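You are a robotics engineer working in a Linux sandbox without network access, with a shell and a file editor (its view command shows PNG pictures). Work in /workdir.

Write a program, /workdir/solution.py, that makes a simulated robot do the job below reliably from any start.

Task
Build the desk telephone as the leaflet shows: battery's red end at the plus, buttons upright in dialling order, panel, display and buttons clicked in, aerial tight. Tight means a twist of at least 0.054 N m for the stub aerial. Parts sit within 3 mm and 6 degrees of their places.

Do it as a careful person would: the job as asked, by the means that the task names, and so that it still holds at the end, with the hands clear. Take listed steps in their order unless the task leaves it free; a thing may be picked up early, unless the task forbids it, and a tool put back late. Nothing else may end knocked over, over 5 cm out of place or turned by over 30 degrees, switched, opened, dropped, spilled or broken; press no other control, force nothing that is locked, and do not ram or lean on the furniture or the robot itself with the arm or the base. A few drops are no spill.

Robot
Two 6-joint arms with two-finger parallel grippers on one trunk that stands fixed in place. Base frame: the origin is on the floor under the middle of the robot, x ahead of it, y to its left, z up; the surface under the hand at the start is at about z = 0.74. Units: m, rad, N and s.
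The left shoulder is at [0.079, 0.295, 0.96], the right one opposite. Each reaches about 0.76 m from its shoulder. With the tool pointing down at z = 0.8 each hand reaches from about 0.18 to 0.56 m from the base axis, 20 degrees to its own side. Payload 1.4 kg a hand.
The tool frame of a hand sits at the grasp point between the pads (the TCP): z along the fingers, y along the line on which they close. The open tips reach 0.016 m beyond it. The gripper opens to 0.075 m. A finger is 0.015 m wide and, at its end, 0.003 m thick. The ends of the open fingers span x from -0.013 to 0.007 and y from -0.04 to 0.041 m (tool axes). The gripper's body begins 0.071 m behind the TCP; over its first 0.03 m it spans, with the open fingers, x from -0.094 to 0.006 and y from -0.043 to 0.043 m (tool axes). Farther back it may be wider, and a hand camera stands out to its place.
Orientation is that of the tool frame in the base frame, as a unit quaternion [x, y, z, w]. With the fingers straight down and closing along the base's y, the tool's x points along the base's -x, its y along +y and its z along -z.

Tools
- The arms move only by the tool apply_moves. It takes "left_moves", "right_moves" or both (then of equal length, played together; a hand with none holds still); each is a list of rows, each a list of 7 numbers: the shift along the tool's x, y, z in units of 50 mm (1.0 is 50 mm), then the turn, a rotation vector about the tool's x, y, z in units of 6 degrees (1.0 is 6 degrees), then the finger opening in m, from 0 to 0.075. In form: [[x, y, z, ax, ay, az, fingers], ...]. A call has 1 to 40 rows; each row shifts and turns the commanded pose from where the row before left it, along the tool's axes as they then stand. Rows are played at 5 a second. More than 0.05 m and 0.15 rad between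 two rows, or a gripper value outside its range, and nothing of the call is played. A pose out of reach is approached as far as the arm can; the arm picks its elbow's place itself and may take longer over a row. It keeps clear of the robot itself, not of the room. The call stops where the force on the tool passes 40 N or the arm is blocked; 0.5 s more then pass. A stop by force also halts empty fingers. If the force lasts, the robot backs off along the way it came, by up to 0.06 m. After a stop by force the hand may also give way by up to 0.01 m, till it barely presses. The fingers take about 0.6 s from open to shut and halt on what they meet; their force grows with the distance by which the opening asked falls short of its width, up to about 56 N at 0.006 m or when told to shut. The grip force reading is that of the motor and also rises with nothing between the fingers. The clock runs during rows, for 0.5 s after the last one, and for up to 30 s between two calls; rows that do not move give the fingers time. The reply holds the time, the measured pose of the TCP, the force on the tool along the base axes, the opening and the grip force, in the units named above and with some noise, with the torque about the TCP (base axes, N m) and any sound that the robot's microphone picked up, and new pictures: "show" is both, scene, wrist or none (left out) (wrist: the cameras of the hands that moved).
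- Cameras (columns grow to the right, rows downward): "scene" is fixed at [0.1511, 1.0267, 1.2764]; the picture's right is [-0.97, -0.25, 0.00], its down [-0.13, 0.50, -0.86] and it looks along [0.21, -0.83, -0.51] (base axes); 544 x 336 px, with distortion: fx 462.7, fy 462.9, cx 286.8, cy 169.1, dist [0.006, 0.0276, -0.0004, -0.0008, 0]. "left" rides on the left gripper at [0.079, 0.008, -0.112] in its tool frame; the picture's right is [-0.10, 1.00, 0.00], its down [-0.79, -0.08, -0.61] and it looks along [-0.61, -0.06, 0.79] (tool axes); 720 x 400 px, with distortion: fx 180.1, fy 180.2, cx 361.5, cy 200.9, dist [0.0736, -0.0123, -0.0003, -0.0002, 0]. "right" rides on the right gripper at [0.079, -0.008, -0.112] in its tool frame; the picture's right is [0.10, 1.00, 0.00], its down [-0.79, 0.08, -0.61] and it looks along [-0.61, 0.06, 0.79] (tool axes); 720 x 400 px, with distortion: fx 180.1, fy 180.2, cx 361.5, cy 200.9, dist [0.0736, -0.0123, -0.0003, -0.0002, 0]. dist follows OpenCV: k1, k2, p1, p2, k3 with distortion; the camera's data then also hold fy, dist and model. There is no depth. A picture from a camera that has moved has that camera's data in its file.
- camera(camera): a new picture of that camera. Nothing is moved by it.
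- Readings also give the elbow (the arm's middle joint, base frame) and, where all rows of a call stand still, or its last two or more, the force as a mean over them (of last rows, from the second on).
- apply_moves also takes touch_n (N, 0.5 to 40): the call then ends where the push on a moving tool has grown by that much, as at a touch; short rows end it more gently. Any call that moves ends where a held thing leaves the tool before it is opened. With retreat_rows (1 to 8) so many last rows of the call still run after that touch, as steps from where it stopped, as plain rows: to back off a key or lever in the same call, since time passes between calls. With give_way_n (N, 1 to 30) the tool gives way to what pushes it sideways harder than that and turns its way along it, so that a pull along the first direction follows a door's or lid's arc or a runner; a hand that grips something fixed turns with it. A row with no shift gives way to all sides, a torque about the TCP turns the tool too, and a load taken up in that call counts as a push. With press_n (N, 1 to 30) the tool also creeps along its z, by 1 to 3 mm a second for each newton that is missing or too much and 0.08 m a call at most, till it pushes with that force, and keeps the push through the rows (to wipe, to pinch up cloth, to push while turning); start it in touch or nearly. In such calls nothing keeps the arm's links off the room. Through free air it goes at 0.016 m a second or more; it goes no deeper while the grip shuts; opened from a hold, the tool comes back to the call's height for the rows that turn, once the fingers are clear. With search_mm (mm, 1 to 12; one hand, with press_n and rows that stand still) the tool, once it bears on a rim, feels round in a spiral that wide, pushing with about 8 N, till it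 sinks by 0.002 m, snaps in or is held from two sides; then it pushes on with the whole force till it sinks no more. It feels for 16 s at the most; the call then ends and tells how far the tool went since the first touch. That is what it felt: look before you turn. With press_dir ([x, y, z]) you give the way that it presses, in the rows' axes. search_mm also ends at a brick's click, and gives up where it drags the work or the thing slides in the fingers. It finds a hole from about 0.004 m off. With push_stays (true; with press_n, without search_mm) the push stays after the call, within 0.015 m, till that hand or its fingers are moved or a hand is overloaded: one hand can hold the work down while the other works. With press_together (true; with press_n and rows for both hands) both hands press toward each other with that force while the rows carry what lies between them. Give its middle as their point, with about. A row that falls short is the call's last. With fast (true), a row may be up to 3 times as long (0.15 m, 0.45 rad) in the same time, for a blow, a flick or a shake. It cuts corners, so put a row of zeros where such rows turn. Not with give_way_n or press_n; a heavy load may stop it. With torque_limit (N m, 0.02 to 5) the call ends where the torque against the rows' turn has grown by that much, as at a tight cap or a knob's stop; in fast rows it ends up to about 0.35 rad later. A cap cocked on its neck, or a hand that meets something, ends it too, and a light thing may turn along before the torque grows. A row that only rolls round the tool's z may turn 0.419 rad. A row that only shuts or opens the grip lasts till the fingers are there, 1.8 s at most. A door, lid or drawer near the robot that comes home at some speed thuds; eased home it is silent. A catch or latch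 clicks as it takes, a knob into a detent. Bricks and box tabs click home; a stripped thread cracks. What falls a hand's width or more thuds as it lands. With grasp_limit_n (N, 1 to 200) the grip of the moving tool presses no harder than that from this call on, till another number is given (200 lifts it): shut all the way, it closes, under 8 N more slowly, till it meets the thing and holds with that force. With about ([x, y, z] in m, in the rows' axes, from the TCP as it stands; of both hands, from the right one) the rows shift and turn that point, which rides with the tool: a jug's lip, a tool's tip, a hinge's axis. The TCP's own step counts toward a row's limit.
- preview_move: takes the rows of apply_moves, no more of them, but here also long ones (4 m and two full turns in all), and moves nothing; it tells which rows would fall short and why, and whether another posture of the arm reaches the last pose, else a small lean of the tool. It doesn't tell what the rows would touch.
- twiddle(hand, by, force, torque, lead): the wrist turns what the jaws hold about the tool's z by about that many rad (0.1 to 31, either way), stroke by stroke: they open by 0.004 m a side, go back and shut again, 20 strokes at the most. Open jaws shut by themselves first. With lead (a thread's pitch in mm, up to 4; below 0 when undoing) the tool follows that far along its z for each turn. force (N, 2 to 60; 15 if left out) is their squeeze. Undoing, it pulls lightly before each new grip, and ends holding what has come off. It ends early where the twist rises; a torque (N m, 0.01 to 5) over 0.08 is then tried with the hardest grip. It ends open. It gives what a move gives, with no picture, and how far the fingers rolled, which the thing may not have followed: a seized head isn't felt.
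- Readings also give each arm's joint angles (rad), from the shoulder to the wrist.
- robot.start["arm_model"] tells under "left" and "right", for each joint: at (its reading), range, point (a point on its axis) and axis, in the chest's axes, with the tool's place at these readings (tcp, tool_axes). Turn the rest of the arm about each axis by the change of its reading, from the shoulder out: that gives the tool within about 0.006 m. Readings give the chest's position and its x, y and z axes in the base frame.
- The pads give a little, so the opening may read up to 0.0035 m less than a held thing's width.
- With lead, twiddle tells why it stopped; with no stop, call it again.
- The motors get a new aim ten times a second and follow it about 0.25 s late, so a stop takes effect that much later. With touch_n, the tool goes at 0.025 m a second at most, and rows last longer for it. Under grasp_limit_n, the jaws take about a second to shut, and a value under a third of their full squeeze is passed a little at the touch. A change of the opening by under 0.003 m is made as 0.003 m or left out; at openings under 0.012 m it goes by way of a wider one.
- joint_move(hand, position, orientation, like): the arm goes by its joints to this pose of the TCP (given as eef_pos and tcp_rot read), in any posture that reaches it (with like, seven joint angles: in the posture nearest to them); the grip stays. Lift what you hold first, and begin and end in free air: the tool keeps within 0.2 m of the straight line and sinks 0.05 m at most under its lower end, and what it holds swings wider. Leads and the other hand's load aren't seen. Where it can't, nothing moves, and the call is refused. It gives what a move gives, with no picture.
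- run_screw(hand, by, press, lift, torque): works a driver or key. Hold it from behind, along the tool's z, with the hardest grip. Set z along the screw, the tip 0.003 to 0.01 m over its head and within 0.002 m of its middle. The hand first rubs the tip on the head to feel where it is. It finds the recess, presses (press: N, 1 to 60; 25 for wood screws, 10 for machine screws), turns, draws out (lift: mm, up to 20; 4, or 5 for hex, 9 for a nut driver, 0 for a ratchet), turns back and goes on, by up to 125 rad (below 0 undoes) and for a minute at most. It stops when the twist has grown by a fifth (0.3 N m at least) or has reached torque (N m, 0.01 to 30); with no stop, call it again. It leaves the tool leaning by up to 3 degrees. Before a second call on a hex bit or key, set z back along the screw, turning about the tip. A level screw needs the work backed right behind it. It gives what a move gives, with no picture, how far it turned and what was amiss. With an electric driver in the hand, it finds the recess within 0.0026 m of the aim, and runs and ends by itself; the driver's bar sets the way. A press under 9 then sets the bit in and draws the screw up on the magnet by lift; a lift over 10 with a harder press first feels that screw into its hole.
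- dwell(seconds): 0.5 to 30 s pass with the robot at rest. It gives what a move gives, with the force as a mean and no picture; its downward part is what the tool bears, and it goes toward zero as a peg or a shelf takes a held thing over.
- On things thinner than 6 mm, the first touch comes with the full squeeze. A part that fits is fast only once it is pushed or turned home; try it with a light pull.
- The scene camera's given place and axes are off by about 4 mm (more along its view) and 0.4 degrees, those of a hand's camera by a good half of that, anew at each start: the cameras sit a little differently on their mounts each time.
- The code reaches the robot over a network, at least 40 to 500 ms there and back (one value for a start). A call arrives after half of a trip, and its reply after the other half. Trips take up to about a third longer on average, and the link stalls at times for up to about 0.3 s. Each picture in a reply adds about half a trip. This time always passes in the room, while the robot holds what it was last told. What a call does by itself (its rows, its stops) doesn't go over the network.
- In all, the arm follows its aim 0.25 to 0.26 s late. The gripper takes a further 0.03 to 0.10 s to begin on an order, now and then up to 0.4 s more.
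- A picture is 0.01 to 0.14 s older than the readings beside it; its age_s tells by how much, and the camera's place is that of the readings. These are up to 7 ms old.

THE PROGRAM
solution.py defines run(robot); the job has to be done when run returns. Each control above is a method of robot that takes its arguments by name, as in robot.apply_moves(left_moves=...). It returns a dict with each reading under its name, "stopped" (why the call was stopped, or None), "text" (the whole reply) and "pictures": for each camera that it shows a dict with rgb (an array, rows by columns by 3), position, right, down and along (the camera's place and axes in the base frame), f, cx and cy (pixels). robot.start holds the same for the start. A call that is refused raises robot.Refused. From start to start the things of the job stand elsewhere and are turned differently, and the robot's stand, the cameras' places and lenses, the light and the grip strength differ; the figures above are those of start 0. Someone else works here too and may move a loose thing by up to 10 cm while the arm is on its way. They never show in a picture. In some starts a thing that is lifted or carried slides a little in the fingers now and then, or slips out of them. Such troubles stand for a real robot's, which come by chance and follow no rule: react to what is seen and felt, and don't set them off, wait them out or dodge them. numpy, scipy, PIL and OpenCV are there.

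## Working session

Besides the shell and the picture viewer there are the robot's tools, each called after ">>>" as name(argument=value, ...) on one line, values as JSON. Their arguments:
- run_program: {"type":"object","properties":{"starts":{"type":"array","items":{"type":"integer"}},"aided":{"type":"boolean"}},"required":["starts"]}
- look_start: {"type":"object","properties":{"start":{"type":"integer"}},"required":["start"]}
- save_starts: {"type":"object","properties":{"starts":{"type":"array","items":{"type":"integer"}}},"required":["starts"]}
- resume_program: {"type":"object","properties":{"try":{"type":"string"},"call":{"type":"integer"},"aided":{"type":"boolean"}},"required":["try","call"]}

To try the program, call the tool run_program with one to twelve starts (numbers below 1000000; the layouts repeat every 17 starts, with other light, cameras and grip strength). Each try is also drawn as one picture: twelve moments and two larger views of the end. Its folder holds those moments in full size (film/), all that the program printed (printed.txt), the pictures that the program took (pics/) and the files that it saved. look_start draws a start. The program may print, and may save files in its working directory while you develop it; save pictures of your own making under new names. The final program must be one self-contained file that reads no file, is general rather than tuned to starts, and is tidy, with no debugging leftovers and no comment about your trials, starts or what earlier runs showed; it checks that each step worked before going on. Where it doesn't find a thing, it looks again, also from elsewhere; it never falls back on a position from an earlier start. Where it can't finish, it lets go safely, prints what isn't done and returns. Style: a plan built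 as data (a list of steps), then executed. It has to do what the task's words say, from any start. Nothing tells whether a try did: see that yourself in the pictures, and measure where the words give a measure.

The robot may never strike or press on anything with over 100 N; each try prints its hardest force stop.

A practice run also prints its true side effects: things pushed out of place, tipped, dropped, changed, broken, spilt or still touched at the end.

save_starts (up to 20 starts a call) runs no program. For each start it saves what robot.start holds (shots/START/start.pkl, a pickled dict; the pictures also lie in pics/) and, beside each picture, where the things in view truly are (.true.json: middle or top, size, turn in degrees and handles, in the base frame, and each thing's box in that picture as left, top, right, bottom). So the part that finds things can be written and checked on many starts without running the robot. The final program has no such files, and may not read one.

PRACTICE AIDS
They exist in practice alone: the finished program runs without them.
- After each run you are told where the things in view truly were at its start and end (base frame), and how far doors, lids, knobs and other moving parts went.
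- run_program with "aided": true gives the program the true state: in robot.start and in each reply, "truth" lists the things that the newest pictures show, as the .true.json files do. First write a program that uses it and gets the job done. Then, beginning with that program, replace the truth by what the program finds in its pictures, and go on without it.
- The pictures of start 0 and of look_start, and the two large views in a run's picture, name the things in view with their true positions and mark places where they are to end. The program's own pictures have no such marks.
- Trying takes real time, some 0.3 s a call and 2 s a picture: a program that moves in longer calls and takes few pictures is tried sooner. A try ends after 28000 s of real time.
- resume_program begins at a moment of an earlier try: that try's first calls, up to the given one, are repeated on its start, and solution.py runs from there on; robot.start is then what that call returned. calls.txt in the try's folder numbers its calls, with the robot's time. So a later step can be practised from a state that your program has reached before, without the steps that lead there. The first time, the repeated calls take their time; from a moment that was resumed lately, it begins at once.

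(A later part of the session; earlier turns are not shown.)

```bash
cd /workdir; cat src/g_parts.py src/h_arm.py src/i_room.py
```

```text
# ---------------------------------------------------------------- the parts (mm; origin at the bottom's middle)

MAT_TOP, MAT_THICKNESS = 0.746, 0.006
KEYS = {name: (-50 + 32 * column, 14 - 27 * row)
        for row, names in enumerate([["1", "2", "3", "call"], "456", "789", "*0#"])
        for column, name in enumerate(names)}


def mat_shape():
    shape = Shape(8.0)
    shape.box(-174.6, 174.6, -429.8, 429.8, -6, 0, edges=False)
    shape.loop(rectangle(0, 0, 349.2, 859.6), 0, (0, 1), (1, 0), ROUND, 0.5)
    shape.loop(rectangle(0, 0, 349.2, 859.6), -6, (0, -1), (1, 0), ROUND, 0.2)
    shape.loop(rectangle(0, 0, 336.2, 846.6), 0, (0, 1), (0, 1), LINE)
    return shape.done()


def base_shape():
    shape = Shape()
    shape.loop(rectangle(0, 0, 190, 180), 24, (0, 1), (1, 0))
    shape.loop(rectangle(0, 0, 190, 180), 0, (1, 0), (1, 0), weight=0.1)
    for x, y in rectangle(0, 0, 190, 180):
        shape.edge((x, y, 0), (x, y, 24), (x, 0, 0), (0, y, 0))
    shape.loop(rectangle(29, 0, 125.5, 173.5), 24, (0, 1), (-1, 0))
    shape.loop(rectangle(29, 0, 125.5, 173.5), 5, (0, 1), (-1, 0), HOLLOW, 0.5)
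    shape.ring(29, 0, 125.5, 173.5, 3.2, 0, 24)
    shape.box(-95, 95, -90, 90, 0, 5, edges=False)
    shape.box(-95, -34, -90, 90, 0, 16, edges=False)
    shape.box(-95, -34, -33.8, 33.8, 0, 24, edges=False)
    for y in (-59, 59):
        shape.pocket(-66, y, 45.4, 45.4, 24, 2.5)
        shape.loop(rectangle(-66, y, 45.4, 45.4), 16, (0, 1), (-1, 0), HOLLOW, 0.5)
        shape.ring(-66, y, 45.4, 45.4, 3, 0, 21.5)
        shape.ring(-66, y, 50.4, 50.4, 3.7, 0, 24)
    shape.mark(rectangle(2, -42, 52, 38), 9)
    shape.loop(rectangle(2, -42, 47, 33), 7.9, (-1, 1), (-1, 1))
    shape.mark(rectangle(58, -42, 44, 44), 9)
    shape.mark(circle(58, -42, 19.4, 32), 9)
    for x, y in itertools.product((-13, 71), (23, 65)):
        shape.lathe(x, y, [(4, 5), (4, 9)], foot=0)
    for x in (-14, 72):
        shape.lathe(x, 44, [(2, 5), (2, 14), (0.8, 16)], sides=12, foot=0)
    return shape.done()


def panel_shape():
    shape = Shape()
    shape.loop(rectangle(0, 0, 132, 180), 14, (0, 1), (1, 0))
    shape.loop(rectangle(0, 0, 132, 180), 4.4, (1, 0), (1, 0), weight=0.3)
    shape.box(-62, 62, -86, 86, 0, 4.4, edges=False)
    shape.box(-66, 66, -90, 90, 4.4, 7, edges=False)
    for x, y in KEYS.values():
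        shape.pocket(x, y, 20.6, 14.6, 14, 1.2)
        shape.loop(rectangle(x, y, 20.6, 14.6), 7, (0, 1), (-1, 0), HOLLOW, 0.5)
    for y0, y1 in ((-90, -74.3), (-59.7, -47.3), (-32.7, -20.3), (-5.7, 6.7), (21.3, 90)):
        shape.box(-66, 66, y0, y1, 7, 13, edges=False)
    for x0, x1, y1 in ((-66, -60.3, 22), (-39.7, -28.3, 22), (-7.7, 3.7, 22), (24.3, 35.7, 22), (56.3, 66, 22),
                       (35, 57, 6.7)):
        shape.box(x0, x1, -90, y1, 7, 13, edges=False)
    shape.loop(rectangle(-14, 60, 88, 40), 24, (0, 1), (1, 0))
    shape.loop(rectangle(-14, 60, 88, 40), 14, (0, 1), (1, 0), HOLLOW, 0.5)
    shape.pocket(-14, 60, 80.7, 32.7, 24, 1.3)
    shape.loop(rectangle(-14, 60, 80.7, 32.7), 14, (0, 1), (-1, 0), HOLLOW, 0.5)
    shape.ring(-14, 60, 80.7, 32.7, 3.6, 13, 22.9)
    shape.lathe(50, 74, [(3, 13), (3, 20), (2, 21)], sides=12, foot=0)
    return shape.done()


def battery_shape():
    shape = Shape(2.0)
    shape.box(-23, 23, -16, 16, 0, 12, foot=0.3)
    shape.edge((8.3, -16, 12), (8.3, 16, 12), UP, UP)
    return shape.done()


def speaker_shape():
    shape = Shape(2.0)
    shape.lathe(0, 0, [(18, 0), (18, 3.7)], sides=24, foot=0.5)
    shape.lathe(0, 0, [(11, 3.7), (11, 14)], sides=20, foot=0.1)
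    return shape.done()


def board_shape():
    shape = Shape()
    shape.box(-50, 50, -28, 28, 0, 1.6, foot=0.3)
    shape.box(-17, 17, -14, 14, 1.6, 10.6, foot=0.1)
    for x in (-43, 43):
        shape.mark(circle(x, 0, 2.7, 8), 1.6, 0.7)
    return shape.done()


def display_shape():
    shape = Shape()
    shape.box(-40, 40, -16, 16, 0, 18, foot=0.3)
    shape.mark(rectangle(0, 3.8, 72.7, 20.3), 18)
    shape.mark(rectangle(0, -10.3, 31.7, 3.3), 18)
    return shape.done()


def button_shape():
    shape = Shape(1.5)
    shape.box(-10, 10, -7, 7, 0, 17)
    return shape.done()


def aerial_shape():
    shape = Shape(2.0)
    shape.lathe(0, 0, [(9.2, 0), (9.2, 14)], sides=20)
    shape.lathe(0, 0, [(7.1, 14), (6.5, 67)], sides=20, foot=0)
    return shape.done()


def handset_shape():
    shape = Shape()
    for y in (-59, 59):
        shape.rounded(-22.1, 22.1, y - 22.1, y + 22.1, 0, 27, 4.9, foot=0.3)
    shape.rounded(-19, 19, -76.2, 76.2, 19.6, 36, 5.9)
    return shape.done()


def spot_shape():
    shape = Shape()
    shape.box(-1, 1, -1, 1, -1, 0)
    return shape.done()


def grips(tip, closing, width, pitches, cost=0.0, back=0.0):
    """Ways to hold a part, each as (the tool's pose in the part's frame, the width between the fingers, a cost).

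    The fingertips lie round the point `tip`, drawn `back` along the fingers, and close along the part's
    axis `closing`. At pitch 0 they come from above; a greater pitch leans the hand toward its camera.
    """
    down = {"x": spin("z", 90), "y": spin("z", 0), "z": spin("x", 90)}[closing] @ spin("y", 180)
    return [(shift(*np.multiply(tip, MM)) @ down @ spin("z", flip) @ spin("y", -pitch)
             @ shift(z=-TIP - back * MM), width * MM, cost) for flip in (0, 180) for pitch in pitches]


class Kind:
    """What parts of one sort have in common.

    Turned about their upright by one of the `twins` (degrees), they are as before. `paint` lists patches (middle and
    size, in mm) with their tint, and `sides` the ways they may lie, each with the height where their outline is crispest.
    """

    def __init__(self, shape, ways, paint=(), sides=(), twins=(0,)):
        self.shape, self.sides = shape, sides
        ways = [way for way in ways if shape.distance(apply(way[0], hand_points(75)[1])).min() > 0.008]
        self.tools, self.widths, self.costs = map(np.array, zip(*ways))
        self.twins = np.array([spin("z", degrees) for degrees in twins])
        self.paint = [((middle + grid(*[(-0.5, 0, 0.5)] * 3) * size) * MM, tint) for middle, size, tint in paint]


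LEANS, ALL_ROUND, UPRIGHT = range(-30, 41, 10), range(-180, 180, 10), np.eye(4)
MAT = mat_shape()
BASE = Kind(base_shape(), grips((-64.4, 0, 12), "x", 61.3, LEANS, 0.3) + grips((93.4, 0, 10), "x", 3.3, LEANS, 0.2)
            + grips((0, 88.4, 10), "y", 3.3, LEANS) + grips((0, -88.4, 11), "y", 3.3, LEANS),
            [((0, 0, 15), (160, 150, 0), PALE)], [(UPRIGHT, 24)])
PANEL = Kind(panel_shape(), grips((-8, 60, 16.5), "y", 40, LEANS) + grips((28.2, 60, 16.5), "x", 3.6, LEANS, 0.5),
             [((0, 0, 14), (110, 160, 0), DARK)], [(UPRIGHT, 14)])
BATTERY = Kind(battery_shape(), grips((0, 0, 6.5), "y", 32, LEANS) + grips((0, 0, 6.5), "x", 46, LEANS, 0.1),
               [((-7, 0, 12), (26, 25, 0), GREEN), ((16, 0, 12), (8, 24, 0), RED)], [(UPRIGHT, 12)])
SPEAKER = Kind(speaker_shape(), grips((0, 0, 7), "y", 22, LEANS),
               [((0, 0, 14), (10, 10, 0), OTHER), ((0, 0, 4), (22, 22, 0), OTHER)], [(UPRIGHT, 3)], range(0, 360, 15))
BOARD = Kind(board_shape(), grips((0, 0, 4.5), "y", 28, LEANS) + grips((0, 0, 4.5), "x", 34, LEANS, 0.05),
             [((side * 35, 0, 1.6), (20, 44, 0), GREEN) for side in (-1, 1)], [(shift(z=0.008), 9), (UPRIGHT, 3)])
DISPLAY = Kind(display_shape(), grips((0, 0, 11.5), "y", 32, LEANS),
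               [((0, 4, 18), (60, 12, 0), PALE)] + [((side * 28, -11, 18), (14, 4, 0), DARK) for side in (-1, 1)],
               [(UPRIGHT, 17)])
BUTTON = Kind(button_shape(), grips((0, 0, 8.5), "x", 20, ALL_ROUND, 0.0, 1.5)
              + grips((0, 0, 8.5), "y", 14, ALL_ROUND, 0.05, 1.5) + grips((0, 0, 8.5), "z", 17, ALL_ROUND, 0.1, 1.5),
              [((0, 0, 8.5), (16, 10, 13), OTHER)], [(UPRIGHT, 17), (spin("x", 90), 14), (spin("y", 90), 20)])
AERIAL = Kind(aerial_shape(), grips((0, 0, 35), "x", 13.6, [0]) + grips((0, 0, 38), "x", 13.6, [-55, -45, 45, 55]),
              [((0, 0, 34), (6, 6, 58), DARK)], [(spin("x", 92.5), 9), (UPRIGHT, 9)], range(0, 360, 15))
HANDSET = Kind(handset_shape(), grips((0, 0, 21), "x", 38, LEANS) + grips((0, -25, 21), "x", 38, LEANS, 0.3)
               + grips((0, 25, 21), "x", 38, LEANS, 0.3), [((0, 0, 36), (24, 140, 0), PALE)], [(UPRIGHT, 29)], (0, 180))
SPOT = Kind(spot_shape(), [way for lean in LEANS for way in grips((0, 0, 6.5 * abs(np.sin(lean * DEG))), "y", 0, [lean])],
            twins=range(0, 180, 15))


def seat(x, y, z):
    return shift(x * MM, y * MM, z * MM)


class Part(Body):
    """A part with its `seat` in the base's frame, which it enters `depth` (mm) before it is home."""

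    def __init__(self, name, kind, place=None, depth=0, clicks=False):
        super().__init__(kind.shape, None)
        self.name, self.kind, self.seat, self.depth, self.clicks = name, kind, place, depth * MM, clicks
        self.fitted, self.raised = False, 0.0


def all_parts():
    parts = [Part("base", BASE), Part("speaker", SPEAKER, seat(58, -42, 5), 4),
             Part("battery", BATTERY, seat(2, -42, 5), 4), Part("board", BOARD, seat(29, 44, 9), 7),
             Part("panel", PANEL, seat(29, 0, 19.8), 4.4, True), Part("display", DISPLAY, seat(15, 60, 33.8), 10, True),
             Part("aerial", AERIAL, seat(79, 74, 33.8), 7), Part("handset", HANDSET, seat(-66, 0, 16), 8)]
    parts += [Part("button " + key, BUTTON, seat(29 + x, y, 26.8), 7, True) for key, (x, y) in KEYS.items()]
    return {part.name: part for part in parts}


# ---------------------------------------------------------------- moving an arm

RESTS = {"left": flat_pose(0.24, 0.45, 1.0, 30) @ spin("y", 180), "right": shift(0.25, -0.31, 1.0) @ spin("y", 180)}


class Trouble(Exception):
    """A step did not go as it should."""


class Arm:
    """One arm. `T` is where its tool truly is; `read` and `aim` are its measured and its commanded pose."""

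    def __init__(self, robot, side):
        start = robot.start
        self.robot, self.side = robot, side
        self.chain = Chain(start["arm_model"][side], pose(start["chest position"], np.array(start["chest axes"]).T))
        self.calibration = Calibration(self.chain)
        self.sounds = ""
        self.take(start)
        self.aim, self.opening = self.read, OPEN
        self.given = self.mount = inverse(self.read) @ View(start["pictures"][side]).read
        self.held = self.hold = None

    def take(self, reply):
        self.reply = reply
        self.read = pose(reply[self.side + "_eef_pos"], Rotation.from_quat(reply[self.side + "_tcp_rot"]).as_matrix())
        self.sounds += reply.get("heard") or ""
        self.width = reply[self.side + "_width"]
        self.push = reply.get(self.side + "_mean force", reply[self.side + "_force"])[2]

    @property
    def T(self):
        return self.calibration.truth(self.read)[0]

    @property
    def clicked(self):
        return "snap" in self.sounds or "click" in self.sounds

    def command(self, aims, rest=0, **options):
        """Leads the commanded pose through the aims, in straight lines, and stays for `rest` rows."""
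        rows = []
        for aim in aims:
            start, change = self.aim, gap(aim, self.aim)
            count = int(max(1, np.ceil(np.linalg.norm(change[:3]) / 0.047), np.ceil(np.linalg.norm(change[3:]) / 0.14)))
            for k in range(count):
                step = inverse(self.aim) @ nudge(start, change * (k + 1) / count)
                along, about = step[:3, 3].round(4), rotvec(step).round(4)
                rows.append([*(along / 0.05).tolist(), *(about / (6 * DEG)).tolist(), self.opening])
                self.aim = self.aim @ pose(along, rotation(about))
        rows += [[0, 0, 0, 0, 0, 0, self.opening]] * rest
        for first in range(0, len(rows), 40):
            self.take(self.robot.apply_moves(**{self.side + "_moves": rows[first:first + 40]}, **options))
            if self.reply["stopped"] or np.linalg.norm(gap(self.aim, self.read)[:3]) > 0.05:
                if self.reply["stopped"]:
                    self.aim = self.read
                raise Trouble(f"the {self.side} arm was held up: {self.reply['stopped'] or 'out of reach'}")

    def set_fingers(self, opening, rest=3, **options):
        self.opening = float(np.clip(opening, 0, OPEN))
        self.command([], rest, **options)

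    def step(self, T, rise=0.0, rest=2):
        """Moves the aim by what lies between the tool and a true pose nearby.

        With `rise` it comes down from that far above, so that the joints' friction acts alike every time.
        """
        target = self.calibration.reading(T)
        if self.chain.solve(target)[1] < -0.12:
            raise Trouble(f"the {self.side} arm can't reach there")
        aim = nudge(self.aim, gap(target, self.read))
        if np.linalg.norm(gap(aim, target)[:3]) > 0.022:
            raise Trouble(f"something is in the {self.side} hand's way")
        self.command([shift(z=rise * share) @ aim for share in ((1, 1, 0.75, 0.5, 0.25, 0) if rise else (0,))], rest)

    def lift(self, height):
        self.command([self.calibration.reading(shift(z=height) @ self.T)])

    def error(self, T, point):
        """By how much a point of the tool has still to move to be where it is at T."""
        return apply(T, point) - apply(self.T, point)

    def settle(self, T, within=1.0, turn=1.0, point=(0, 0, TIP), tries=6):
        """Corrects till a point of the tool is `within` so many mm of where it is at T, and the tool within `turn`
        degrees. Returns whether it got there."""
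        for attempt in range(tries + 1):
            error = self.error(T, point)
            askew = np.linalg.norm(gap(T, self.T)[3:]) > turn * DEG and attempt < tries / 2
            if not askew and np.linalg.norm(error * [1, 1, 0.5]) < within * MM * (1 + 0.1 * attempt):
                return True
            if attempt < tries:
                gain = 1.0 if askew or np.linalg.norm(error) > 0.002 else 0.8
                self.step(T if askew else shift(*gain * error) @ self.T, 0.008)
                if self.push > 12:
                    raise Trouble(f"the {self.side} hand came down on something")
        return False

    def press(self, force):
        """Pushes down in steps, up to that force or till something clicks, and eases off again."""
        start, depth = self.aim, 0.0
        downward = gap(self.calibration.reading(shift(z=-0.01) @ self.T), self.read) / 0.01
        while not self.clicked and self.push < force - 1 and depth < 0.03:
            depth += np.clip((force - self.push) / 3000, 0.0015, 0.004)
            self.command([nudge(start, downward * depth)], 3)
            note('      press %.1f' % (depth / MM), self.reply.get(self.side + '_mean force'), (self.T[:3, 3] / MM).round(1), extra(self.reply))  #D
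        self.command([nudge(start, downward * -0.001)], 1)


# ---------------------------------------------------------------- keeping clear of things

STAND = 0.16, 0.857  # how far ahead and how high the robot's own platform reaches


class Relief:
    """How high things stand over each millimetre of the table, also with every thing grown sideways."""

    size = np.array([1100, 1500])
    growths = {"fine": 2, "coarse": 11, "links": 45}

    def __init__(self, mat, bodies, columns=()):
        self.origin = mat.T[:2, 3] - [0.6, 0.75]
        ahead, left = np.ix_(*(self.origin[k] + np.arange(self.size[k]) * MM for k in (0, 1)))
        x, y = ahead - mat.T[0, 3], left - mat.T[1, 3]
        table = np.where((abs(x) < 0.175) & (abs(y) < 0.43), MAT_TOP, MAT_TOP - MAT_THICKNESS)
        leaflet = np.clip((x - 0.21) * 1.75, 0, 0.28) * (abs(y) < 0.22)
        wall, clutter, stand = 2.0 * (y < -0.565), 0.12 * (y > 0.58), 0.12 * ((ahead < STAND[0]) & (abs(left) < 0.44))
        heights = (table + leaflet + wall + clutter + stand).astype(np.float32)
        outlines = [apply(body.T, corners) for body in bodies for corners in body.shape.corners] + list(columns)
        for corners in sorted(outlines, key=lambda points: points[:, 2].max()):
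            cv2.fillConvexPoly(heights, cv2.convexHull(np.array(self.cells(corners)[::-1], np.int32).T.copy()),
                               float(corners[:, 2].max()))
        self.maps = {name: cv2.dilate(heights, np.ones((2 * grow + 1,) * 2, np.uint8))
                     for name, grow in self.growths.items()}

    def cells(self, points):
        return tuple(np.clip(np.rint((points[..., k] - self.origin[k]) / MM), 0, self.size[k] - 1).astype(np.int32)
                     for k in (0, 1))

    def over(self, name, poses, points):
        """For each pose, the least height of the points (given in its axes) over what is below them."""
        placed = (points.astype(np.float32) @ poses[:, :3, :3].transpose(0, 2, 1).astype(np.float32)
                  + poses[:, None, :3, 3].astype(np.float32))
        return (placed[..., 2] - self.maps[name][self.cells(placed)]).min(1)

    def links_clear(self, chain, q):
        frames, spots = chain.links(q), chain.points
        least = [self.over("links", frames[link], np.array(points)) for link, points in (
            (3, np.linspace(spots[2], spots[3], 5)), (4, [spots[3], 2 * spots[4] - chain.wrist]),
            (6, [chain.wrist, (2 * chain.wrist + chain.tool[:3, 3]) / 3]))]
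        return np.min(least, axis=0) - 0.045

    def clearance(self, arm, tools, q, opening, fine=True):
        """How high each of the tool's poses keeps the arm over everything, less the margins its bulkier parts need."""
        fingers, body = hand_points(round(opening / MM))
        read = arm.chain.forward(q)
        corners = body @ read[:, :3, :3].transpose(0, 2, 1) + read[:, None, :3, 3]
        off_stand = np.linalg.norm(np.maximum(corners[..., ::2] - STAND, 0), axis=-1).min(1) - 0.02
        return np.min([self.over("fine" if fine else "coarse", tools, fingers), self.over("coarse", tools, body) - 0.004,
                       self.links_clear(arm.chain, q), off_stand], axis=0)
```

```bash
cd /workdir; cat src/j_world.py src/k_find.py
```

```text
# ---------------------------------------------------------------- what is where

def blueness(view):
    return view.blue * 300


def laid_flat(shape, T):
    """T set down on the mat, on the side that is nearest to being the lowest."""
    axis = np.argmax(abs(T[2, :3]))
    upward = T[:3, axis] * np.sign(T[2, axis])
    if shape is AERIAL.shape and axis < 2:
        upward = unit(UP - T[2, 2] * T[:3, 2]) - np.tan(2.5 * DEG) * T[:3, 2]
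    turn = rotation(unit(np.cross(upward, UP)) * angle_between(upward, UP) * DEG) @ T[:3, :3]
    middle = apply(T, shape.middle)
    return pose(np.r_[(middle - turn @ shape.middle)[:2], MAT_TOP - (shape.hull @ turn[2]).min()], turn)


class World:
    """The mat, the parts and the arms, all in a frame that is tied to the mat."""

    def __init__(self, robot):
        self.robot = robot
        self.arms = {side: Arm(robot, side) for side in ("left", "right")}
        self.parts = all_parts()
        self.phone, self.phone_doubt = self.parts["base"], spread(5, 3)
        self.mat = Body(MAT, shift(0.48, 0.03, MAT_TOP))
        self.fixtures = []

    def find_mat(self):
        scene = View(self.robot.start["pictures"]["scene"])
        steps = np.arange(-0.24, 0.25, 0.02)
        self.mat.T = nudge(self.mat.T, -overlap(scene, self.mat, grid(steps, steps, [0], [0], [0], [0])))
        self.mat.doubt = spread([20, 20, 0.01], 0.01)
        scene.doubt = spread(4, 0.4)
        adjust([scene], [self.mat], (6, 4, 3, 2), blueness)
        self.mat.doubt = None
        for arm in self.arms.values():
            self.locate(arm, self.robot.start["pictures"][arm.side])

    def find_fingers(self, arm, views):
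        """Learns how the hand's camera sits on the gripper, from pictures of the open fingers."""
        fingers = Body(gripper(round(OPEN / MM)), np.eye(4), spread(3, 0.25))
        adjust([view.from_hand(arm.given) for view in views], [fingers], (6, 4, 3, 2, 1.5, 1))
        change = arm.mount @ inverse(arm.given) @ fingers.T
        arm.mount = inverse(fingers.T) @ arm.given
        arm.calibration.move_tool(change)

    def lying(self, but=()):
        """The parts that are known to lie on the table."""
        held = [arm.held for arm in self.arms.values()]
        return [part for part in self.parts.values()
                if part.T is not None and not part.fitted and part not in held and part not in but]

    def other(self, arm):
        return self.arms["left" if arm.side == "right" else "right"]

    def relief(self, arm, but=()):
        """What stands in an arm's way while the other one is at rest."""
        return Relief(self.mat, self.lying(but), [apply(RESTS[self.other(arm).side], hand_points(75)[1] * 1.3) + UP])

    def locate(self, arm, picture, learn=True):
        """Works out from the mat and the phone where a hand's picture was taken, and lets the arm learn from that."""
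        view = View(picture)
        read = arm.read = view.read @ inverse(arm.given)
        tool, doubt = arm.calibration.truth(read)
        expected = view.T = tool @ arm.mount
        A = lever(tool, view.T)
        view.blocked = gripper_mask(view, tool, arm.width)
        view.blockers = self.lying() + ([Body(arm.held.shape, tool @ arm.hold)] if arm.held else [])
        view.doubt = 4 * A @ doubt @ A.T + spread(2, 0.3)
        if not arm.calibration.sightings:
            turns = np.arange(-8, 9, 2) * DEG
            view.T = nudge(view.T, overlap(view, self.mat, grid([0], [0], [0], turns, turns, turns)))
        wide = np.trace(doubt[3:, 3:]) > (0.5 * DEG) ** 2
        adjust([view], [self.mat], (10,) * int(wide) + (6, 4, 3, 2), blueness)
        adjust([view], [self.mat], (2, 1.5, 1, 1), believed={view: expected})
        view.mat_tone = self.mat_tone(view)
        phone = self.sight_phone(view, expected)
        fitted = view.T
        if learn:
            information = np.linalg.inv(view.sure) - np.linalg.inv(view.doubt)
            unbiased = nudge(view.T, np.linalg.solve(information + np.linalg.inv(spread(100, 20)),
                                                     np.linalg.solve(view.doubt, gap(view.T, expected))))
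            arm.calibration.learn(read, unbiased @ inverse(arm.mount), A.T @ information @ A)
            view.T = arm.calibration.truth(read)[0] @ arm.mount
        if phone:
            self.phone.T, self.phone_doubt = view.T @ inverse(fitted) @ phone.T, phone.sure
        view.doubt = None
        return view

    def mat_tone(self, view):
        """The colour that the mat has in a picture."""
        points = apply(self.mat.T, grid(np.arange(-0.16, 0.17, 0.01), np.arange(-0.42, 0.43, 0.01), [0]))
        points = points[view.shows(points)]
        points = points[np.argsort(np.linalg.norm(points - view.T[:3, 3], axis=1))[:1200]][None]
        if not points.size:
            raise Trouble("the mat is not in sight")
        blue = view.sample(points, view.blue)[0]
        return np.median(view.sample(points, view.tones)[0, blue >= 0.6 * np.percentile(blue, 90)], axis=0)

    def sight_phone(self, view, expected):
        """Fits a picture to the mat and the phone at once. Returns the phone as seen, or None if it doesn't show."""
        view.phone_support = None
        if self.phone not in self.lying():
            return None
        believed = laid_flat(self.phone.shape, self.phone.T)
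        planar = np.diag([1.0, 1, 0, 0, 0, 1])
        phone = Body(self.phone.shape, believed, planar @ self.phone_doubt @ planar + spread(0.3, [0.15, 0.15, 0.1]))
        trial = copy.copy(view)
        trial.blockers = [body for body in view.blockers if body is not self.phone]
        change, gain, amount = snap([trial], phone, 7)
        if amount < 60:
            return None
        A = lever(view.T, phone.T)
        likely = change @ np.linalg.solve(phone.doubt + A @ view.sure @ A.T, change) < 12
        if gain > 0.03 and (likely or gain * amount > 25):
            phone.T = nudge(believed, change)
            phone.doubt = phone.doubt + spread([5, 5, 0], [0, 0, 3]) * (not likely)
        view.phone_support = adjust([trial], [self.mat, phone], (2, 2, 1.5, 1, 1),
                                    believed={trial: expected, phone: believed})[0][1]
        note('      phone %.2f n %.0f gain %.2f' % (view.phone_support, amount, gain), mmdeg(change)[[0, 1, 5]], mmdeg(gap(phone.T, believed)), 'cam', mmdeg(gap(trial.T, expected)))  #D
        if view.phone_support < 0.35:
            return None
        view.T, view.sure = trial.T, trial.sure
        return phone

    def look(self, arm, learn=True):
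        return self.locate(arm, self.robot.camera(camera=arm.side)["pictures"][arm.side], learn)

    def resting(self, shape, T):
        """How a shape comes to rest about T: on the mat, aslant on its edge or beside it. Also returns by how much
        (mm) its height is in doubt."""
        T = laid_flat(shape, T)
        middle = apply(T, shape.middle) - self.mat.T[:3, 3]
        beyond = abs(middle[:2]) - MAT.high[:2]
        outward = np.eye(3)[beyond.argmax()] * np.sign(middle)
        reaches = (apply(T, shape.hull) - self.mat.T[:3, 3]) @ outward - MAT.high[beyond.argmax()]
        if beyond.max() < 0:
            return T, 0.4 if beyond.max() < -0.006 else 2.5
        if reaches.min() > 0:
            return shift(z=-MAT_THICKNESS) @ T, 2.5
        edge = self.mat.T[:3, 3] + middle * [1, 1, 0] - outward * beyond.max()
        slant = np.cross(UP, outward) * np.arcsin(min(0.5, MAT_THICKNESS / reaches.max()))
        aslant = pose(edge, rotation(slant)) @ shift(*-edge) @ T
        return shift(*(apply(T, shape.middle) - apply(aslant, shape.middle))[:2]) @ aslant, 2.5

    def refit(self, part, views, reach=6):
        """Fits a lying part to the pictures, near where it is believed. Returns how well they bear it out."""
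        T, give = self.resting(part.shape, part.T)
        part.T = shift(z=part.raised) @ T
        part.T = nudge(part.T, snap(views, part, reach)[0])
        radius, A = part.shape.radius / MM, lever(pose(part.middle), part.T)
        part.doubt = A @ spread([4, 4, give], [60 * give / radius, 60 * give / radius, 200 / radius]) @ A.T
        support = adjust(views, [part], (2, 2, 1.5, 1, 1))[0][0]
        part.doubt = None
        return support

    def fit_held(self, arm, view, doubt=None):
        """Fits the held part to a picture, given how it may lie off about the pinch. Returns the hold and its support."""
        own = view.from_hand(arm.mount)
        own.blockers = [Body(gripper(round(arm.width / MM)), np.eye(4))]
        pinch = lever(shift(z=TIP / 2), arm.hold)
        body = Body(arm.held.shape, arm.hold, None if doubt is None else pinch @ doubt @ pinch.T)
        support = adjust([own], [body], (1,) if doubt is None else (3, 2, 1.5, 1, 1))[0][0]
        return body.T, support

    def watch_held(self, arm, view):
        """Keeps the known hold unless the picture shows that the part has slid or pivoted between the jaws."""
        before = self.fit_held(arm, view)[1]
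        downward = np.r_[arm.T[2, :3] * [1, 0, 1], 0, 0, 0] * 2 * MM
        hold, after = self.fit_held(arm, view, spread([0.5, 0.3, 0.5], [0.4, 2, 0.4]) + np.outer(downward, downward))
        note('      held %.2f -> %.2f' % (before, after), mmdeg(gap(hold, arm.hold)))  #D
        if after > before + 0.1:
            arm.hold = hold
        return max(before, after)

    def travel(self, arm, goal):
        """Takes the hand, with what it holds, over everything else to a pose in free air."""
        relief, start, routes = self.relief(arm), arm.T, []
        outward = unit((start[:3, 3] + goal[:3, 3] - 2 * arm.chain.points[0]) * [1, 1, 0])
        load = apply(arm.hold, arm.held.shape.points[::4]) if arm.held else None
        lowest = min(start[2, 3], goal[2, 3])
        for inward, rise in sorted(itertools.product((0, 0.03, 0.08), (0, 0.015, 0.03, 0.05, 0.08, 0.12, 0.17)), key=sum):
            corners = np.array([start, *(shift(*-inward * outward[:2], max(0, lowest + rise - T[2, 3])) @ T
                                         for T in (start, goal)), goal])
            q, room = arm.calibration.postures(corners)
            if room[1:].min() < -0.1 or inward and corners[1:3, 0, 3].min() < 0.24:
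                continue
            legs = [np.linspace(a, b, 2 + int(abs(b - a).max() / 0.04)) for a, b in zip(q, q[1:])]
            tools = arm.calibration.model(legs[1], False)
            free = relief.clearance(arm, tools, legs[1], max(arm.opening, arm.width), False).min()
            if arm.held:
                free = min(free, relief.over("coarse", tools, load).min())
            routes.append((max(free, -0.2), legs))
            if free > 0.012:
                break
        if not routes:
            raise Trouble(f"the {arm.side} arm can't get there")
        aims = []
        for leg in max(routes, key=lambda route: route[0])[1]:
            if abs(leg[-1] - leg[0]).max() > 0.003:
                aims += spaced(arm.chain.forward(leg)) + [arm.chain.forward(leg[-1])]
        arm.command(aims + [arm.calibration.reading(goal)])


def spaced(poses):
    """Some of a close sequence of poses, the last among them, about a row apart."""
    lengths = np.cumsum([0] + [max(np.linalg.norm(step[:3]) / 0.04, np.linalg.norm(step[3:]) / 0.12)
                               for step in map(gap, poses[1:], poses)])
    marks = np.linspace(0, lengths[-1], 2 + int(lengths[-1]))[1:]
    index = np.clip(np.searchsorted(lengths, marks), 1, len(poses) - 1)
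    return [nudge(poses[k], gap(poses[k], poses[k - 1]) * (mark - lengths[k]) / (lengths[k] - lengths[k - 1]))
            for mark, k in zip(marks, index)]


# ---------------------------------------------------------------- finding parts in pictures

class Overhead:
    """Pictures laid over each other on a level plane, as maps of tints and of edges in cells of 2 mm."""

    cell = 2 * MM

    def __init__(self, views, low, high, height):
        self.low, self.size = low, np.array([fft.next_fast_len(int(n / 4)) * 4 for n in (high - low) / self.cell + 4])
        xs, ys = (low[k] + (np.arange(self.size[k] // 4) * 4 + 1.5) * self.cell for k in (0, 1))
        points = grid(xs, ys, [height]).reshape(len(xs), len(ys), 3)
        fine, coarse = tuple(self.size[::-1] * 2), tuple(self.size[::-1])
        total, weights = 0.0, 1e-3
        for view in views:
            pixels = cv2.resize(view.project(points).astype(np.float32), fine)
            clear = cv2.remap(1 - view.blocked, pixels, None, cv2.INTER_NEAREST)
            sight = view.T[:3, 3] - points
            weight = cv2.resize((0.04 * sight[..., 2] / np.linalg.norm(sight, axis=2) ** 3).astype(np.float32) ** 2, coarse)
            weight *= cv2.resize(cv2.erode(clear, np.ones((5, 5))), coarse, interpolation=cv2.INTER_NEAREST)
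            tones = cv2.remap(view.tones, pixels, None, cv2.INTER_LINEAR)
            dx, dy = (cv2.Sobel(tones, -1, *order, scale=1 / 8) for order in ((0, 1), (1, 0)))
            xx, xy, yy = (cv2.transform(product, np.ones((1, 3))) for product in (dx * dx, dx * dy, dy * dy))
            edges = np.dstack([xx - yy, 2 * xy]) / (xx + yy + 0.003)[..., None]
            edges, tones = (cv2.resize(image, coarse, interpolation=cv2.INTER_AREA) for image in (edges, tones))
            total, weights = total + np.dstack([view.tints(tones), edges]) * weight[..., None], weights + weight
        self.spectra = fft.rfft2(np.moveaxis(total / weights[..., None], 2, 0).astype(np.float32))

    def sweep(self, channel, points, weights):
        """For every cell, the weighted sum of a map at points round it."""
        kernel = np.zeros(self.size, np.float32)
        np.add.at(kernel, tuple(np.rint(-points[:, :2].T / self.cell).astype(int) % self.size[:, None]), weights)
        return self.spectra[channel] * fft.rfft2(kernel)

    def match(self, kind, side):
        """For every cell, how well a part lying on that side has its middle there, and the yaw at which it does."""
        centred = side @ shift(*-kind.shape.middle)
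        corners = apply(centred, kind.shape.hull)[:, :2]
        corners = corners[ConvexHull(corners).vertices]
        outline, normals = [], []
        for a, b in zip(corners, np.roll(corners, -1, axis=0)):
            count = int(round(np.linalg.norm(b - a) / MM))
            outline += [(*a + (b - a) * (k + 0.5) / count, 0) for k in range(count)]
            normals += [np.arctan2(*(b - a)[::-1]) + np.pi / 2] * count
        steps = 1 if len(kind.twins) > 2 and side[2, 2] > 0.5 else int(np.pi * kind.shape.radius / 0.004) * 2
        best, yaws = np.zeros(self.size), np.zeros(self.size)
        for yaw in np.arange(steps if len(kind.paint) > 1 else (steps + 1) // 2) * 360 / steps:
            turn, doubled = spin("z", yaw), 2 * (np.array(normals) + yaw * DEG)
            edges = sum(self.sweep(-2 + k, apply(turn, outline), wave(doubled) / len(outline))
                        for k, wave in enumerate((np.cos, np.sin)))
            tints = sum(self.sweep(tint, apply(turn @ centred, points), 1 / len(points) / len(kind.paint))
                        for points, tint in kind.paint)
            score = fft.irfft2(edges, self.size) * fft.irfft2(tints, self.size) ** 2
            yaws[score > best], best = yaw, np.maximum(score, best)
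        return best, yaws


def nearest(views, point, count):
    """The pictures that show a point from nearest."""
    views = [view for view in views if view.shows(point[None])[0]]
    return sorted(views, key=lambda view: np.linalg.norm(view.T[:3, 3] - point))[:count]


def painted(part, views):
    """How well the pictures show a part's tints."""
    shares = []
    for points, tint in part.kind.paint:
        points = apply(part.T, points)
        found = np.concatenate([[]] + [view.tints(view.sample(points[None], view.tones)[0])[view.shows(points), tint]
                                       for view in views])
        shares += [found.mean()] if len(found) else []
    return np.mean(shares) if shares else 0.0


def covered(bodies, points):
    """Which points lie within the outline of one of the bodies, seen from above."""
    inside = np.zeros(len(points), bool)
    for body in bodies:
        planes = ConvexHull(apply(body.T, body.shape.hull)[:, :2]).equations
        inside |= (points[:, :2] @ planes[:, :2].T + planes[:, 2]).max(1) < 0.005
    return inside


class Finder:
    """Searches a stretch of the table, as some pictures show it, for parts that are not yet accounted for."""

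    def __init__(self, world, views, middle=None, span=1.0):
        self.world, self.views = world, views
        centre = world.mat.T[:2, 3]
        middle = centre if middle is None else middle[:2]
        self.low = np.maximum(middle - span, centre - MAT.high[:2] - 0.04)
        self.high = np.minimum(middle + span, centre + MAT.high[:2] + 0.06)
        self.overhead = functools.lru_cache(None)(
            lambda height: Overhead(views, self.low - 0.05, self.high + 0.05, MAT_TOP + height * MM))

    def candidates(self, kind, count):
        """The places (x, y) that look most like a kind's middle, with the yaw for each of its sides."""
        scores, yaws = map(np.array, zip(*(self.overhead(height).match(kind, side) for side, height in kind.sides)))
        score = scores.max(0)
        cells = np.argwhere((score > 0.06) & (score == cv2.dilate(score, np.ones((11, 11)))))
        places = self.low - 0.05 + cells * Overhead.cell
        free = ((places > self.low) & (places < self.high)).all(1) & ~covered(self.world.lying() + self.world.fixtures, places)
        order = [k for k in np.argsort(-score[tuple(cells.T)]) if free[k]][:count]
        return [(places[k], yaws[:, cells[k, 0], cells[k, 1]], score[tuple(cells[k])]) for k in order]

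    def examine(self, kind, place, yaws):
        """The best fit of a kind about a place, with its merit."""
        views, fits = nearest(self.views, np.r_[place, MAT_TOP + 0.01], 4), [(0.0, None)]
        for view in views:
            view.blockers = self.world.lying()
        for (side, _), yaw in zip(kind.sides, yaws):
            for turn in {BASE: (0, 90, 180, 270), BUTTON: (0, 90), PANEL: (0, 180), AERIAL: (0, 180)}.get(kind, (0,)):
                trial = Part("", kind)
                trial.T, trial.raised = flat_pose(*place, 0, yaw + turn) @ side @ shift(*-kind.shape.middle), side[2, 3]
                fits.append((self.world.refit(trial, views, 5) * painted(trial, views), trial))
        return max(fits, key=lambda fit: fit[0])

    def find(self, parts):
        """Gives the parts, which are all of one kind, the best places that are convincing."""
        kind = parts[0].kind
        candidates = self.candidates(kind, len(parts) + 3 + len(parts) // 2)
        fits = [self.examine(kind, place, yaws) for place, yaws, _ in candidates]
        note(parts[0].name, ' '.join('%.2f/%.2f' % (c[2], f[0]) for c, f in zip(candidates, fits)))  #D
        waiting = list(parts)
        for merit, trial in sorted(fits, key=lambda fit: -fit[0]):
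            if waiting and merit > 0.35 and not covered(self.world.lying(), trial.middle[None])[0]:
                part = waiting.pop(0)
                part.T, part.raised = trial.T, trial.raised
```

```bash
cd /workdir; cat src/l_route.py src/m_skills.py src/n_survey.py
```

```text
# ---------------------------------------------------------------- choosing grips, and places to grip anew

HOVER = 0.03
Hop = collections.namedtuple("Hop", "cost arm start grip end release")


def effort(world, arm, relief, kind, poses, spare, seated=False):
    """For each pose of a part and each of its grips, what it costs the arm to hold it so (inf where it can't).

    The fingers are taken to stand `spare` (m) wider than the part.
    """
    tools = poses[:, None] @ kind.tools
    lean = np.degrees(np.arccos(np.clip(-tools[..., 2, 2], -1, 1)))
    steepest = 60 if kind is AERIAL and not seated else 46 if not seated else 2 if kind is AERIAL else 32
    costs = np.full(lean.shape, np.inf)
    for width in np.unique(kind.widths):
        index = np.nonzero((lean < steepest) & (abs(tools[..., 2, 1]) < 0.4) & (kind.widths == width))
        q, room = arm.calibration.postures(tools[index])
        index, q, room = tuple(i[room > 0.02] for i in index), q[room > 0.02], room[room > 0.02]
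        if len(q):
            room = np.minimum(room, arm.calibration.postures(shift(z=HOVER) @ tools[index])[1])
            free = relief.clearance(arm, tools[index], q, min(OPEN, width + spare))
            cost = ((1.0 if seated else 0.4) * (lean[index] / 40) ** 2 + 8 * np.maximum(0, 0.25 - room) ** 2
                    + 0.3 * np.maximum(0, 1 - free / 0.004) + kind.costs[index[1]])
            costs[index] = np.where((room > 0.0) & (free > (-0.001 if seated else 0.0005)), cost, np.inf)
    return costs


def free_places(world, relief, part):
    """Poses on the mat where the part can be set down: as it lies now, or on a side that is nearer to upright."""
    shape = part.shape
    now = laid_flat(shape, part.T)
    sides = [laid_flat(shape, T) for T in (np.eye(4), spin("x", 90), spin("x", -90))]
    sides = [now] * int(now[2, 2] < 0.5 and part.kind is BUTTON) + sides[:3 if now[2, 2] < -0.5 else 1]
    places = []
    for side in sides:
        side = shift(*-apply(side, shape.middle)[:2]) @ side
        outline = apply(side, grid(*(np.linspace(a, b, 2 + int((b - a) / 0.02)) for a, b in zip(shape.low, shape.high))))
        outline = np.unique(np.round(outline * [1, 1, 0], 4), axis=0)
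        spots = grid(np.arange(-0.15, 0.1, 0.025), np.arange(-0.4, 0.41, 0.025)) + world.mat.T[:2, 3]
        turns = np.array([spin("z", yaw) for yaw in range(0, 360, 20)])
        poses = (np.array([shift(x, y, MAT_TOP) for x, y in spots])[:, None] @ turns).reshape(-1, 4, 4)
        corners = outline @ poses[:, :3, :3].transpose(0, 2, 1) + poses[:, None, :3, 3] - world.mat.T[:3, 3]
        free = (abs(corners[..., :2]) < MAT.high[:2] - 0.012).all((1, 2)) & (relief.over("coarse", poses, outline) > -MM)
        places.append(poses[free] @ shift(z=-MAT_TOP) @ side)
    return np.concatenate(places)


def toppling(kind, costs):
    """Setting-down costs, given that a button may be let go leaning a little. Also returns the grips to pose by."""
    grip = np.arange(costs.shape[1])
    steps = np.array([0, -1, 1, -2, 2] if kind is BUTTON else [0])
    others = grip // len(ALL_ROUND) * len(ALL_ROUND) + (grip + steps[:, None]) % len(ALL_ROUND)
    options = costs[:, others] + 0.25 * abs(steps)[:, None]
    return options.min(1), others[options.argmin(1), grip]


def first_hop(world, part, goal, seated=True):
    """The first of the fewest and easiest carries that bring a part to a goal.

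    `start` and `end` are the part's poses before and after the carry. `release` is None if that ends at
    the goal, else the grip whose tool pose is used to set the part down.
    """
    kind, arms = part.kind, list(world.arms.values())
    reliefs = [world.relief(arm, but=[part]) for arm in arms]
    starts, goals = part.T @ kind.twins, goal @ kind.twins

    def table(poses, spare, seated=False):
        return np.array([effort(world, arm, relief, kind, poses, spare, seated) for arm, relief in zip(arms, reliefs)])

    picking, ending = table(starts, 0.012), table(goals, 0.007, seated)
    holding, ends, releases = ending.min(1), goals[ending.argmin(1)], np.full(ending.shape[::2], -1)
    if (picking.min(1) + holding).min() > 1.8:
        places = free_places(world, reliefs[0], part)
        spots = places[:, :2, 3]
        detour = np.linalg.norm(spots - part.T[:2, 3], axis=1) + np.linalg.norm(spots - goal[:2, 3], axis=1)
        crowded = reliefs[0].maps["links"][reliefs[0].cells(places[:, :3, 3])] > MAT_TOP + MM
        taking = table(places, 0.012)
        setting, posed = map(np.array, zip(*(toppling(kind, costs) for costs in taking)))
        for _ in range(3):
            onward = (taking + holding[:, None]).min((0, 2))
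            if len(kind.twins) > 2:
                spot = np.unique(spots.round(3), axis=0, return_inverse=True)[1]
                onward = minimum(onward, spot, spot)
            total = setting + (onward + 1.0 + detour + 0.15 * crowded)[:, None]
            best, better = total.argmin(1), total.min(1) < holding
            holding = np.minimum(holding, total.min(1))
            ends[better] = places[best[better]]
            releases[better] = np.take_along_axis(posed, best[:, None], 1)[:, 0][better]
    total = picking + holding[:, None]
    a, twin, grip = np.unravel_index(total.argmin(), total.shape)
    if not np.isfinite(total.min()):
        raise Trouble(f"no way is open to move the {part.name}")
    return Hop(total.min(), arms[a], starts[twin], grip, ends[a, grip], releases[a, grip] if releases[a, grip] >= 0 else None)


# ---------------------------------------------------------------- taking, setting down and fitting

def clear_way(world, arm):
    """Sends the other arm to its rest."""
    other = world.other(arm)
    if np.linalg.norm(other.T[:3, 3] - RESTS[other.side][:3, 3]) > 0.04:
        world.travel(other, RESTS[other.side])


def headroom(part, T, tool):
    """How far the tool has to rise for the fingers to be well above a part at T."""
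    return max(HOVER, apply(T, part.shape.hull)[:, 2].max() + 0.022 - apply(tool, (0, 0, TIP))[2])


def take(world, part, hop):
    """Grips a lying part, learns how it sits in the fingers and lifts it a little."""
    arm, width = hop.arm, part.kind.widths[hop.grip]
    grip = inverse(part.T) @ hop.start @ part.kind.tools[hop.grip]
    clear_way(world, arm)
    arm.opening = min(OPEN, width + (0.03 if part.kind is AERIAL and part.T[2, 2] > 0.9 else 0.012))
    world.travel(arm, shift(z=headroom(part, part.T, part.T @ grip)) @ part.T @ grip)
    T0 = part.T  #D
    support = world.refit(part, [world.look(arm)])
    note(' take', part.name, arm.side, 'lean %.0f' % angle_between(arm.T[:3, 2], -UP), 'sup %.2f' % support, mmdeg(gap(part.T, T0)))  #D
    if support < 0.35:
        raise Trouble(f"the {part.name} is not where it was")
    arm.step(shift(z=0.010) @ part.T @ grip)
    arm.settle(part.T @ grip, 1.2, 1.2)
    e = mmdeg(gap(arm.T, part.T @ grip))  #D
    arm.set_fingers(0, 4)
    if not -0.004 < arm.width - width < 0.0015:
        raise Trouble(f"the fingers missed the {part.name}")
    view = world.look(arm)
    off = gap(inverse(arm.T) @ part.T @ grip, np.eye(4)) * [1, 0, 1, 0, 1, 0]
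    arm.held, arm.hold = part, nudge(np.eye(4), off) @ inverse(grip)
    level = np.r_[np.cross(arm.T[2, :3], [0, 1, 0]), 0, 0, 0] * 1.5 * MM
    H = arm.hold  #D
    upright = np.r_[arm.T[2, :3], 0, 0, 0] * np.sqrt(arm.calibration.truth(arm.read)[1][2, 2])
    arm.hold, support = world.fit_held(arm, view, spread(0.3, 0.4) + np.outer(level, level) + np.outer(upright, upright))
    note('   grip', e, 'w %.1f' % (arm.width / MM), 'sup %.2f' % support, mmdeg(gap(arm.hold, H)), 'sz %.2f' % (arm.calibration.truth(arm.read)[1][2, 2] ** .5 / MM))  #D
    arm.lift(0.025)


def let_go(arm, spare):
    arm.set_fingers(arm.width + spare)
    part, arm.held = arm.held, None
    arm.lift(headroom(part, arm.T @ arm.hold, arm.T))


def set_down(world, part, hop):
    """Sets the held part down on the mat."""
    arm, tool = hop.arm, hop.end @ part.kind.tools[hop.release]

    def resting(T):
        return shift(z=MAT_TOP - apply(T @ arm.hold, part.shape.hull)[:, 2].min()) @ T

    world.travel(arm, shift(z=0.02) @ resting(tool))
    world.watch_held(arm, world.look(arm))
    arm.step(shift(z=0.004) @ resting(tool))
    arm.step(shift(z=-0.0005) @ resting(arm.T))
    note('   put', 'z %.1f' % ((arm.T[2, 3] - resting(arm.T)[2, 3]) / MM), arm.push, 'tilt %.0f' % angle_between((arm.T @ arm.hold)[:3, 2], UP))  #D
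    part.T = laid_flat(part.shape, arm.T @ arm.hold)
    let_go(arm, 0.012)


def insert(world, part, hop, wrong=(0, 0)):
    """Brings the held part into its seat on the phone."""
    arm, phone = hop.arm, world.phone
    seat = inverse(phone.T) @ hop.end

    def above(height):
        return shift(z=height) @ phone.T @ seat @ inverse(arm.hold)

    def sight(free=True):
        """Looks at the phone and the held part; returns how the part lies off its seat."""
        view = world.look(arm, free)
        world.watch_held(arm, view)
        off = gap(view.T @ inverse(arm.mount) @ arm.hold, phone.T @ seat)
        note('    sight off', mmdeg(off), 'push', arm.push)  #D
        return off

    world.travel(arm, above(part.depth + 0.016))
    sight()
    for attempt in range(4):
        arm.step(above(part.depth + 0.005), 0.008 * (attempt > 0))
        sight()
        n = world.robot.n  #D
        arm.settle(shift(*np.multiply(wrong, MM * (attempt == 0))) @ above(part.depth + 0.003), 0.6, 0.8, arm.hold[:3, 3])
        note('    settled in', world.robot.n - n, mmdeg(gap(arm.T @ arm.hold, above(part.depth + 0.003) @ arm.hold)))  #D
        arm.sounds, lag = "", arm.aim[:3, 3] - arm.read[:3, 3]
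        arm.step(shift(z=arm.error(above(part.depth - 0.0055), arm.hold[:3, 3])[2]) @ arm.T)
        note('    kin', mmdeg(gap(arm.T @ arm.hold, above(0) @ arm.hold)), extra(arm.reply), 'lag', lag / MM)  #D
        if sight(False)[2] < part.depth - 0.002:
            break
        arm.lift(0.012)
    else:
        raise Trouble(f"the {part.name} does not go in")
    arm.press(26 if part.clicks else 5)
    sight(False)  #D


def leave(world, part, arm):
    """Lets go of a part in its seat, which from now on counts as one with the phone."""
    phone = world.phone
    let_go(arm, 0.007)
    note('   lag', (arm.aim[:3, 3] - arm.read[:3, 3]) / MM)  #D
    part.T = phone.T @ part.seat
    view = world.look(arm); part.T = phone.T @ part.seat; view.blockers = [phone]; s1 = adjust([view], [part], (1,))[0][0]; part.doubt = spread(2, 3)  #D
    s2 = adjust([view], [part], (3, 2, 1.5, 1, 1))[0][0]; part.doubt = None; note('   done seated %.2f free %.2f' % (s1, s2), mmdeg(gap(part.T, phone.T @ part.seat)))  #D
    phone.shape, part.fitted = phone.shape.joined(part.shape, part.seat), True


def poke(world, point, force):
    """Presses on a point of the phone with the shut fingertips. Returns whether something clicked."""
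    arms, poses = list(world.arms.values()), world.phone.T @ shift(*point) @ SPOT.twins
    costs = np.array([effort(world, arm, world.relief(arm), SPOT, poses, 0.0, True) for arm in arms])
    if not np.isfinite(costs.min()):
        raise Trouble("no hand can press there")
    a, twin, grip = np.unravel_index(costs.argmin(), costs.shape)
    arm, touch = arms[a], inverse(world.phone.T) @ poses[twin] @ SPOT.tools[grip]
    clear_way(world, arm)
    arm.opening = 0.0
    world.travel(arm, shift(z=HOVER) @ world.phone.T @ touch)
    world.look(arm)
    arm.settle(shift(z=0.006) @ world.phone.T @ touch, 1.5, 3)
    arm.sounds = ""
    arm.step(shift(z=-0.006) @ arm.T)
    arm.press(force)
    arm.lift(HOVER)
    return arm.clicked


# ---------------------------------------------------------------- looking round

# For the right hand, and mirrored for the left: from the mat's middle ahead and sideways (m), height, yaw, pitch
SURVEY = [(-0.06, -0.26, 0.89, 0, -10), (0.0, -0.34, 0.86, -60, 0), (0.03, -0.30, 0.85, 10, 20),
          (-0.03, -0.29, 0.85, 85, -10), (-0.09, -0.16, 0.85, -60, -15), (0.02, -0.12, 0.85, 25, 10),
          (-0.06, -0.06, 0.86, 75, -5)]


def viewpoint(world, arm, ahead, sideways, height, yaw, pitch):
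    """The tool's pose for a look at the mat, drawn toward the shoulder as far as the reach demands."""
    wanted = flat_pose(*(world.mat.T[:2, 3] + [ahead, sideways]), height, yaw) @ spin("y", 180 - pitch)
    homeward = np.r_[0.33, arm.chain.points[0, 1], height] - wanted[:3, 3]
    poses = np.array([shift(*share * homeward) @ wanted for share in np.linspace(0, 1, 21)])
    q, room = arm.calibration.postures(poses)
    free = world.relief(arm).clearance(arm, poses, q, OPEN, False)
    return poses[np.argmax((room > 0.1) & (free > 0.02))]


def look_round(world, arm, stops):
    """Pictures from several viewpoints, with the fingers open."""
    clear_way(world, arm)
    arm.opening, mirror, views = OPEN, -1 if arm.side == "left" else 1, []
    for ahead, sideways, height, yaw, pitch in stops:
        world.travel(arm, viewpoint(world, arm, ahead, sideways * mirror, height, yaw * mirror, pitch))
        views.append(world.look(arm))
    return views
```

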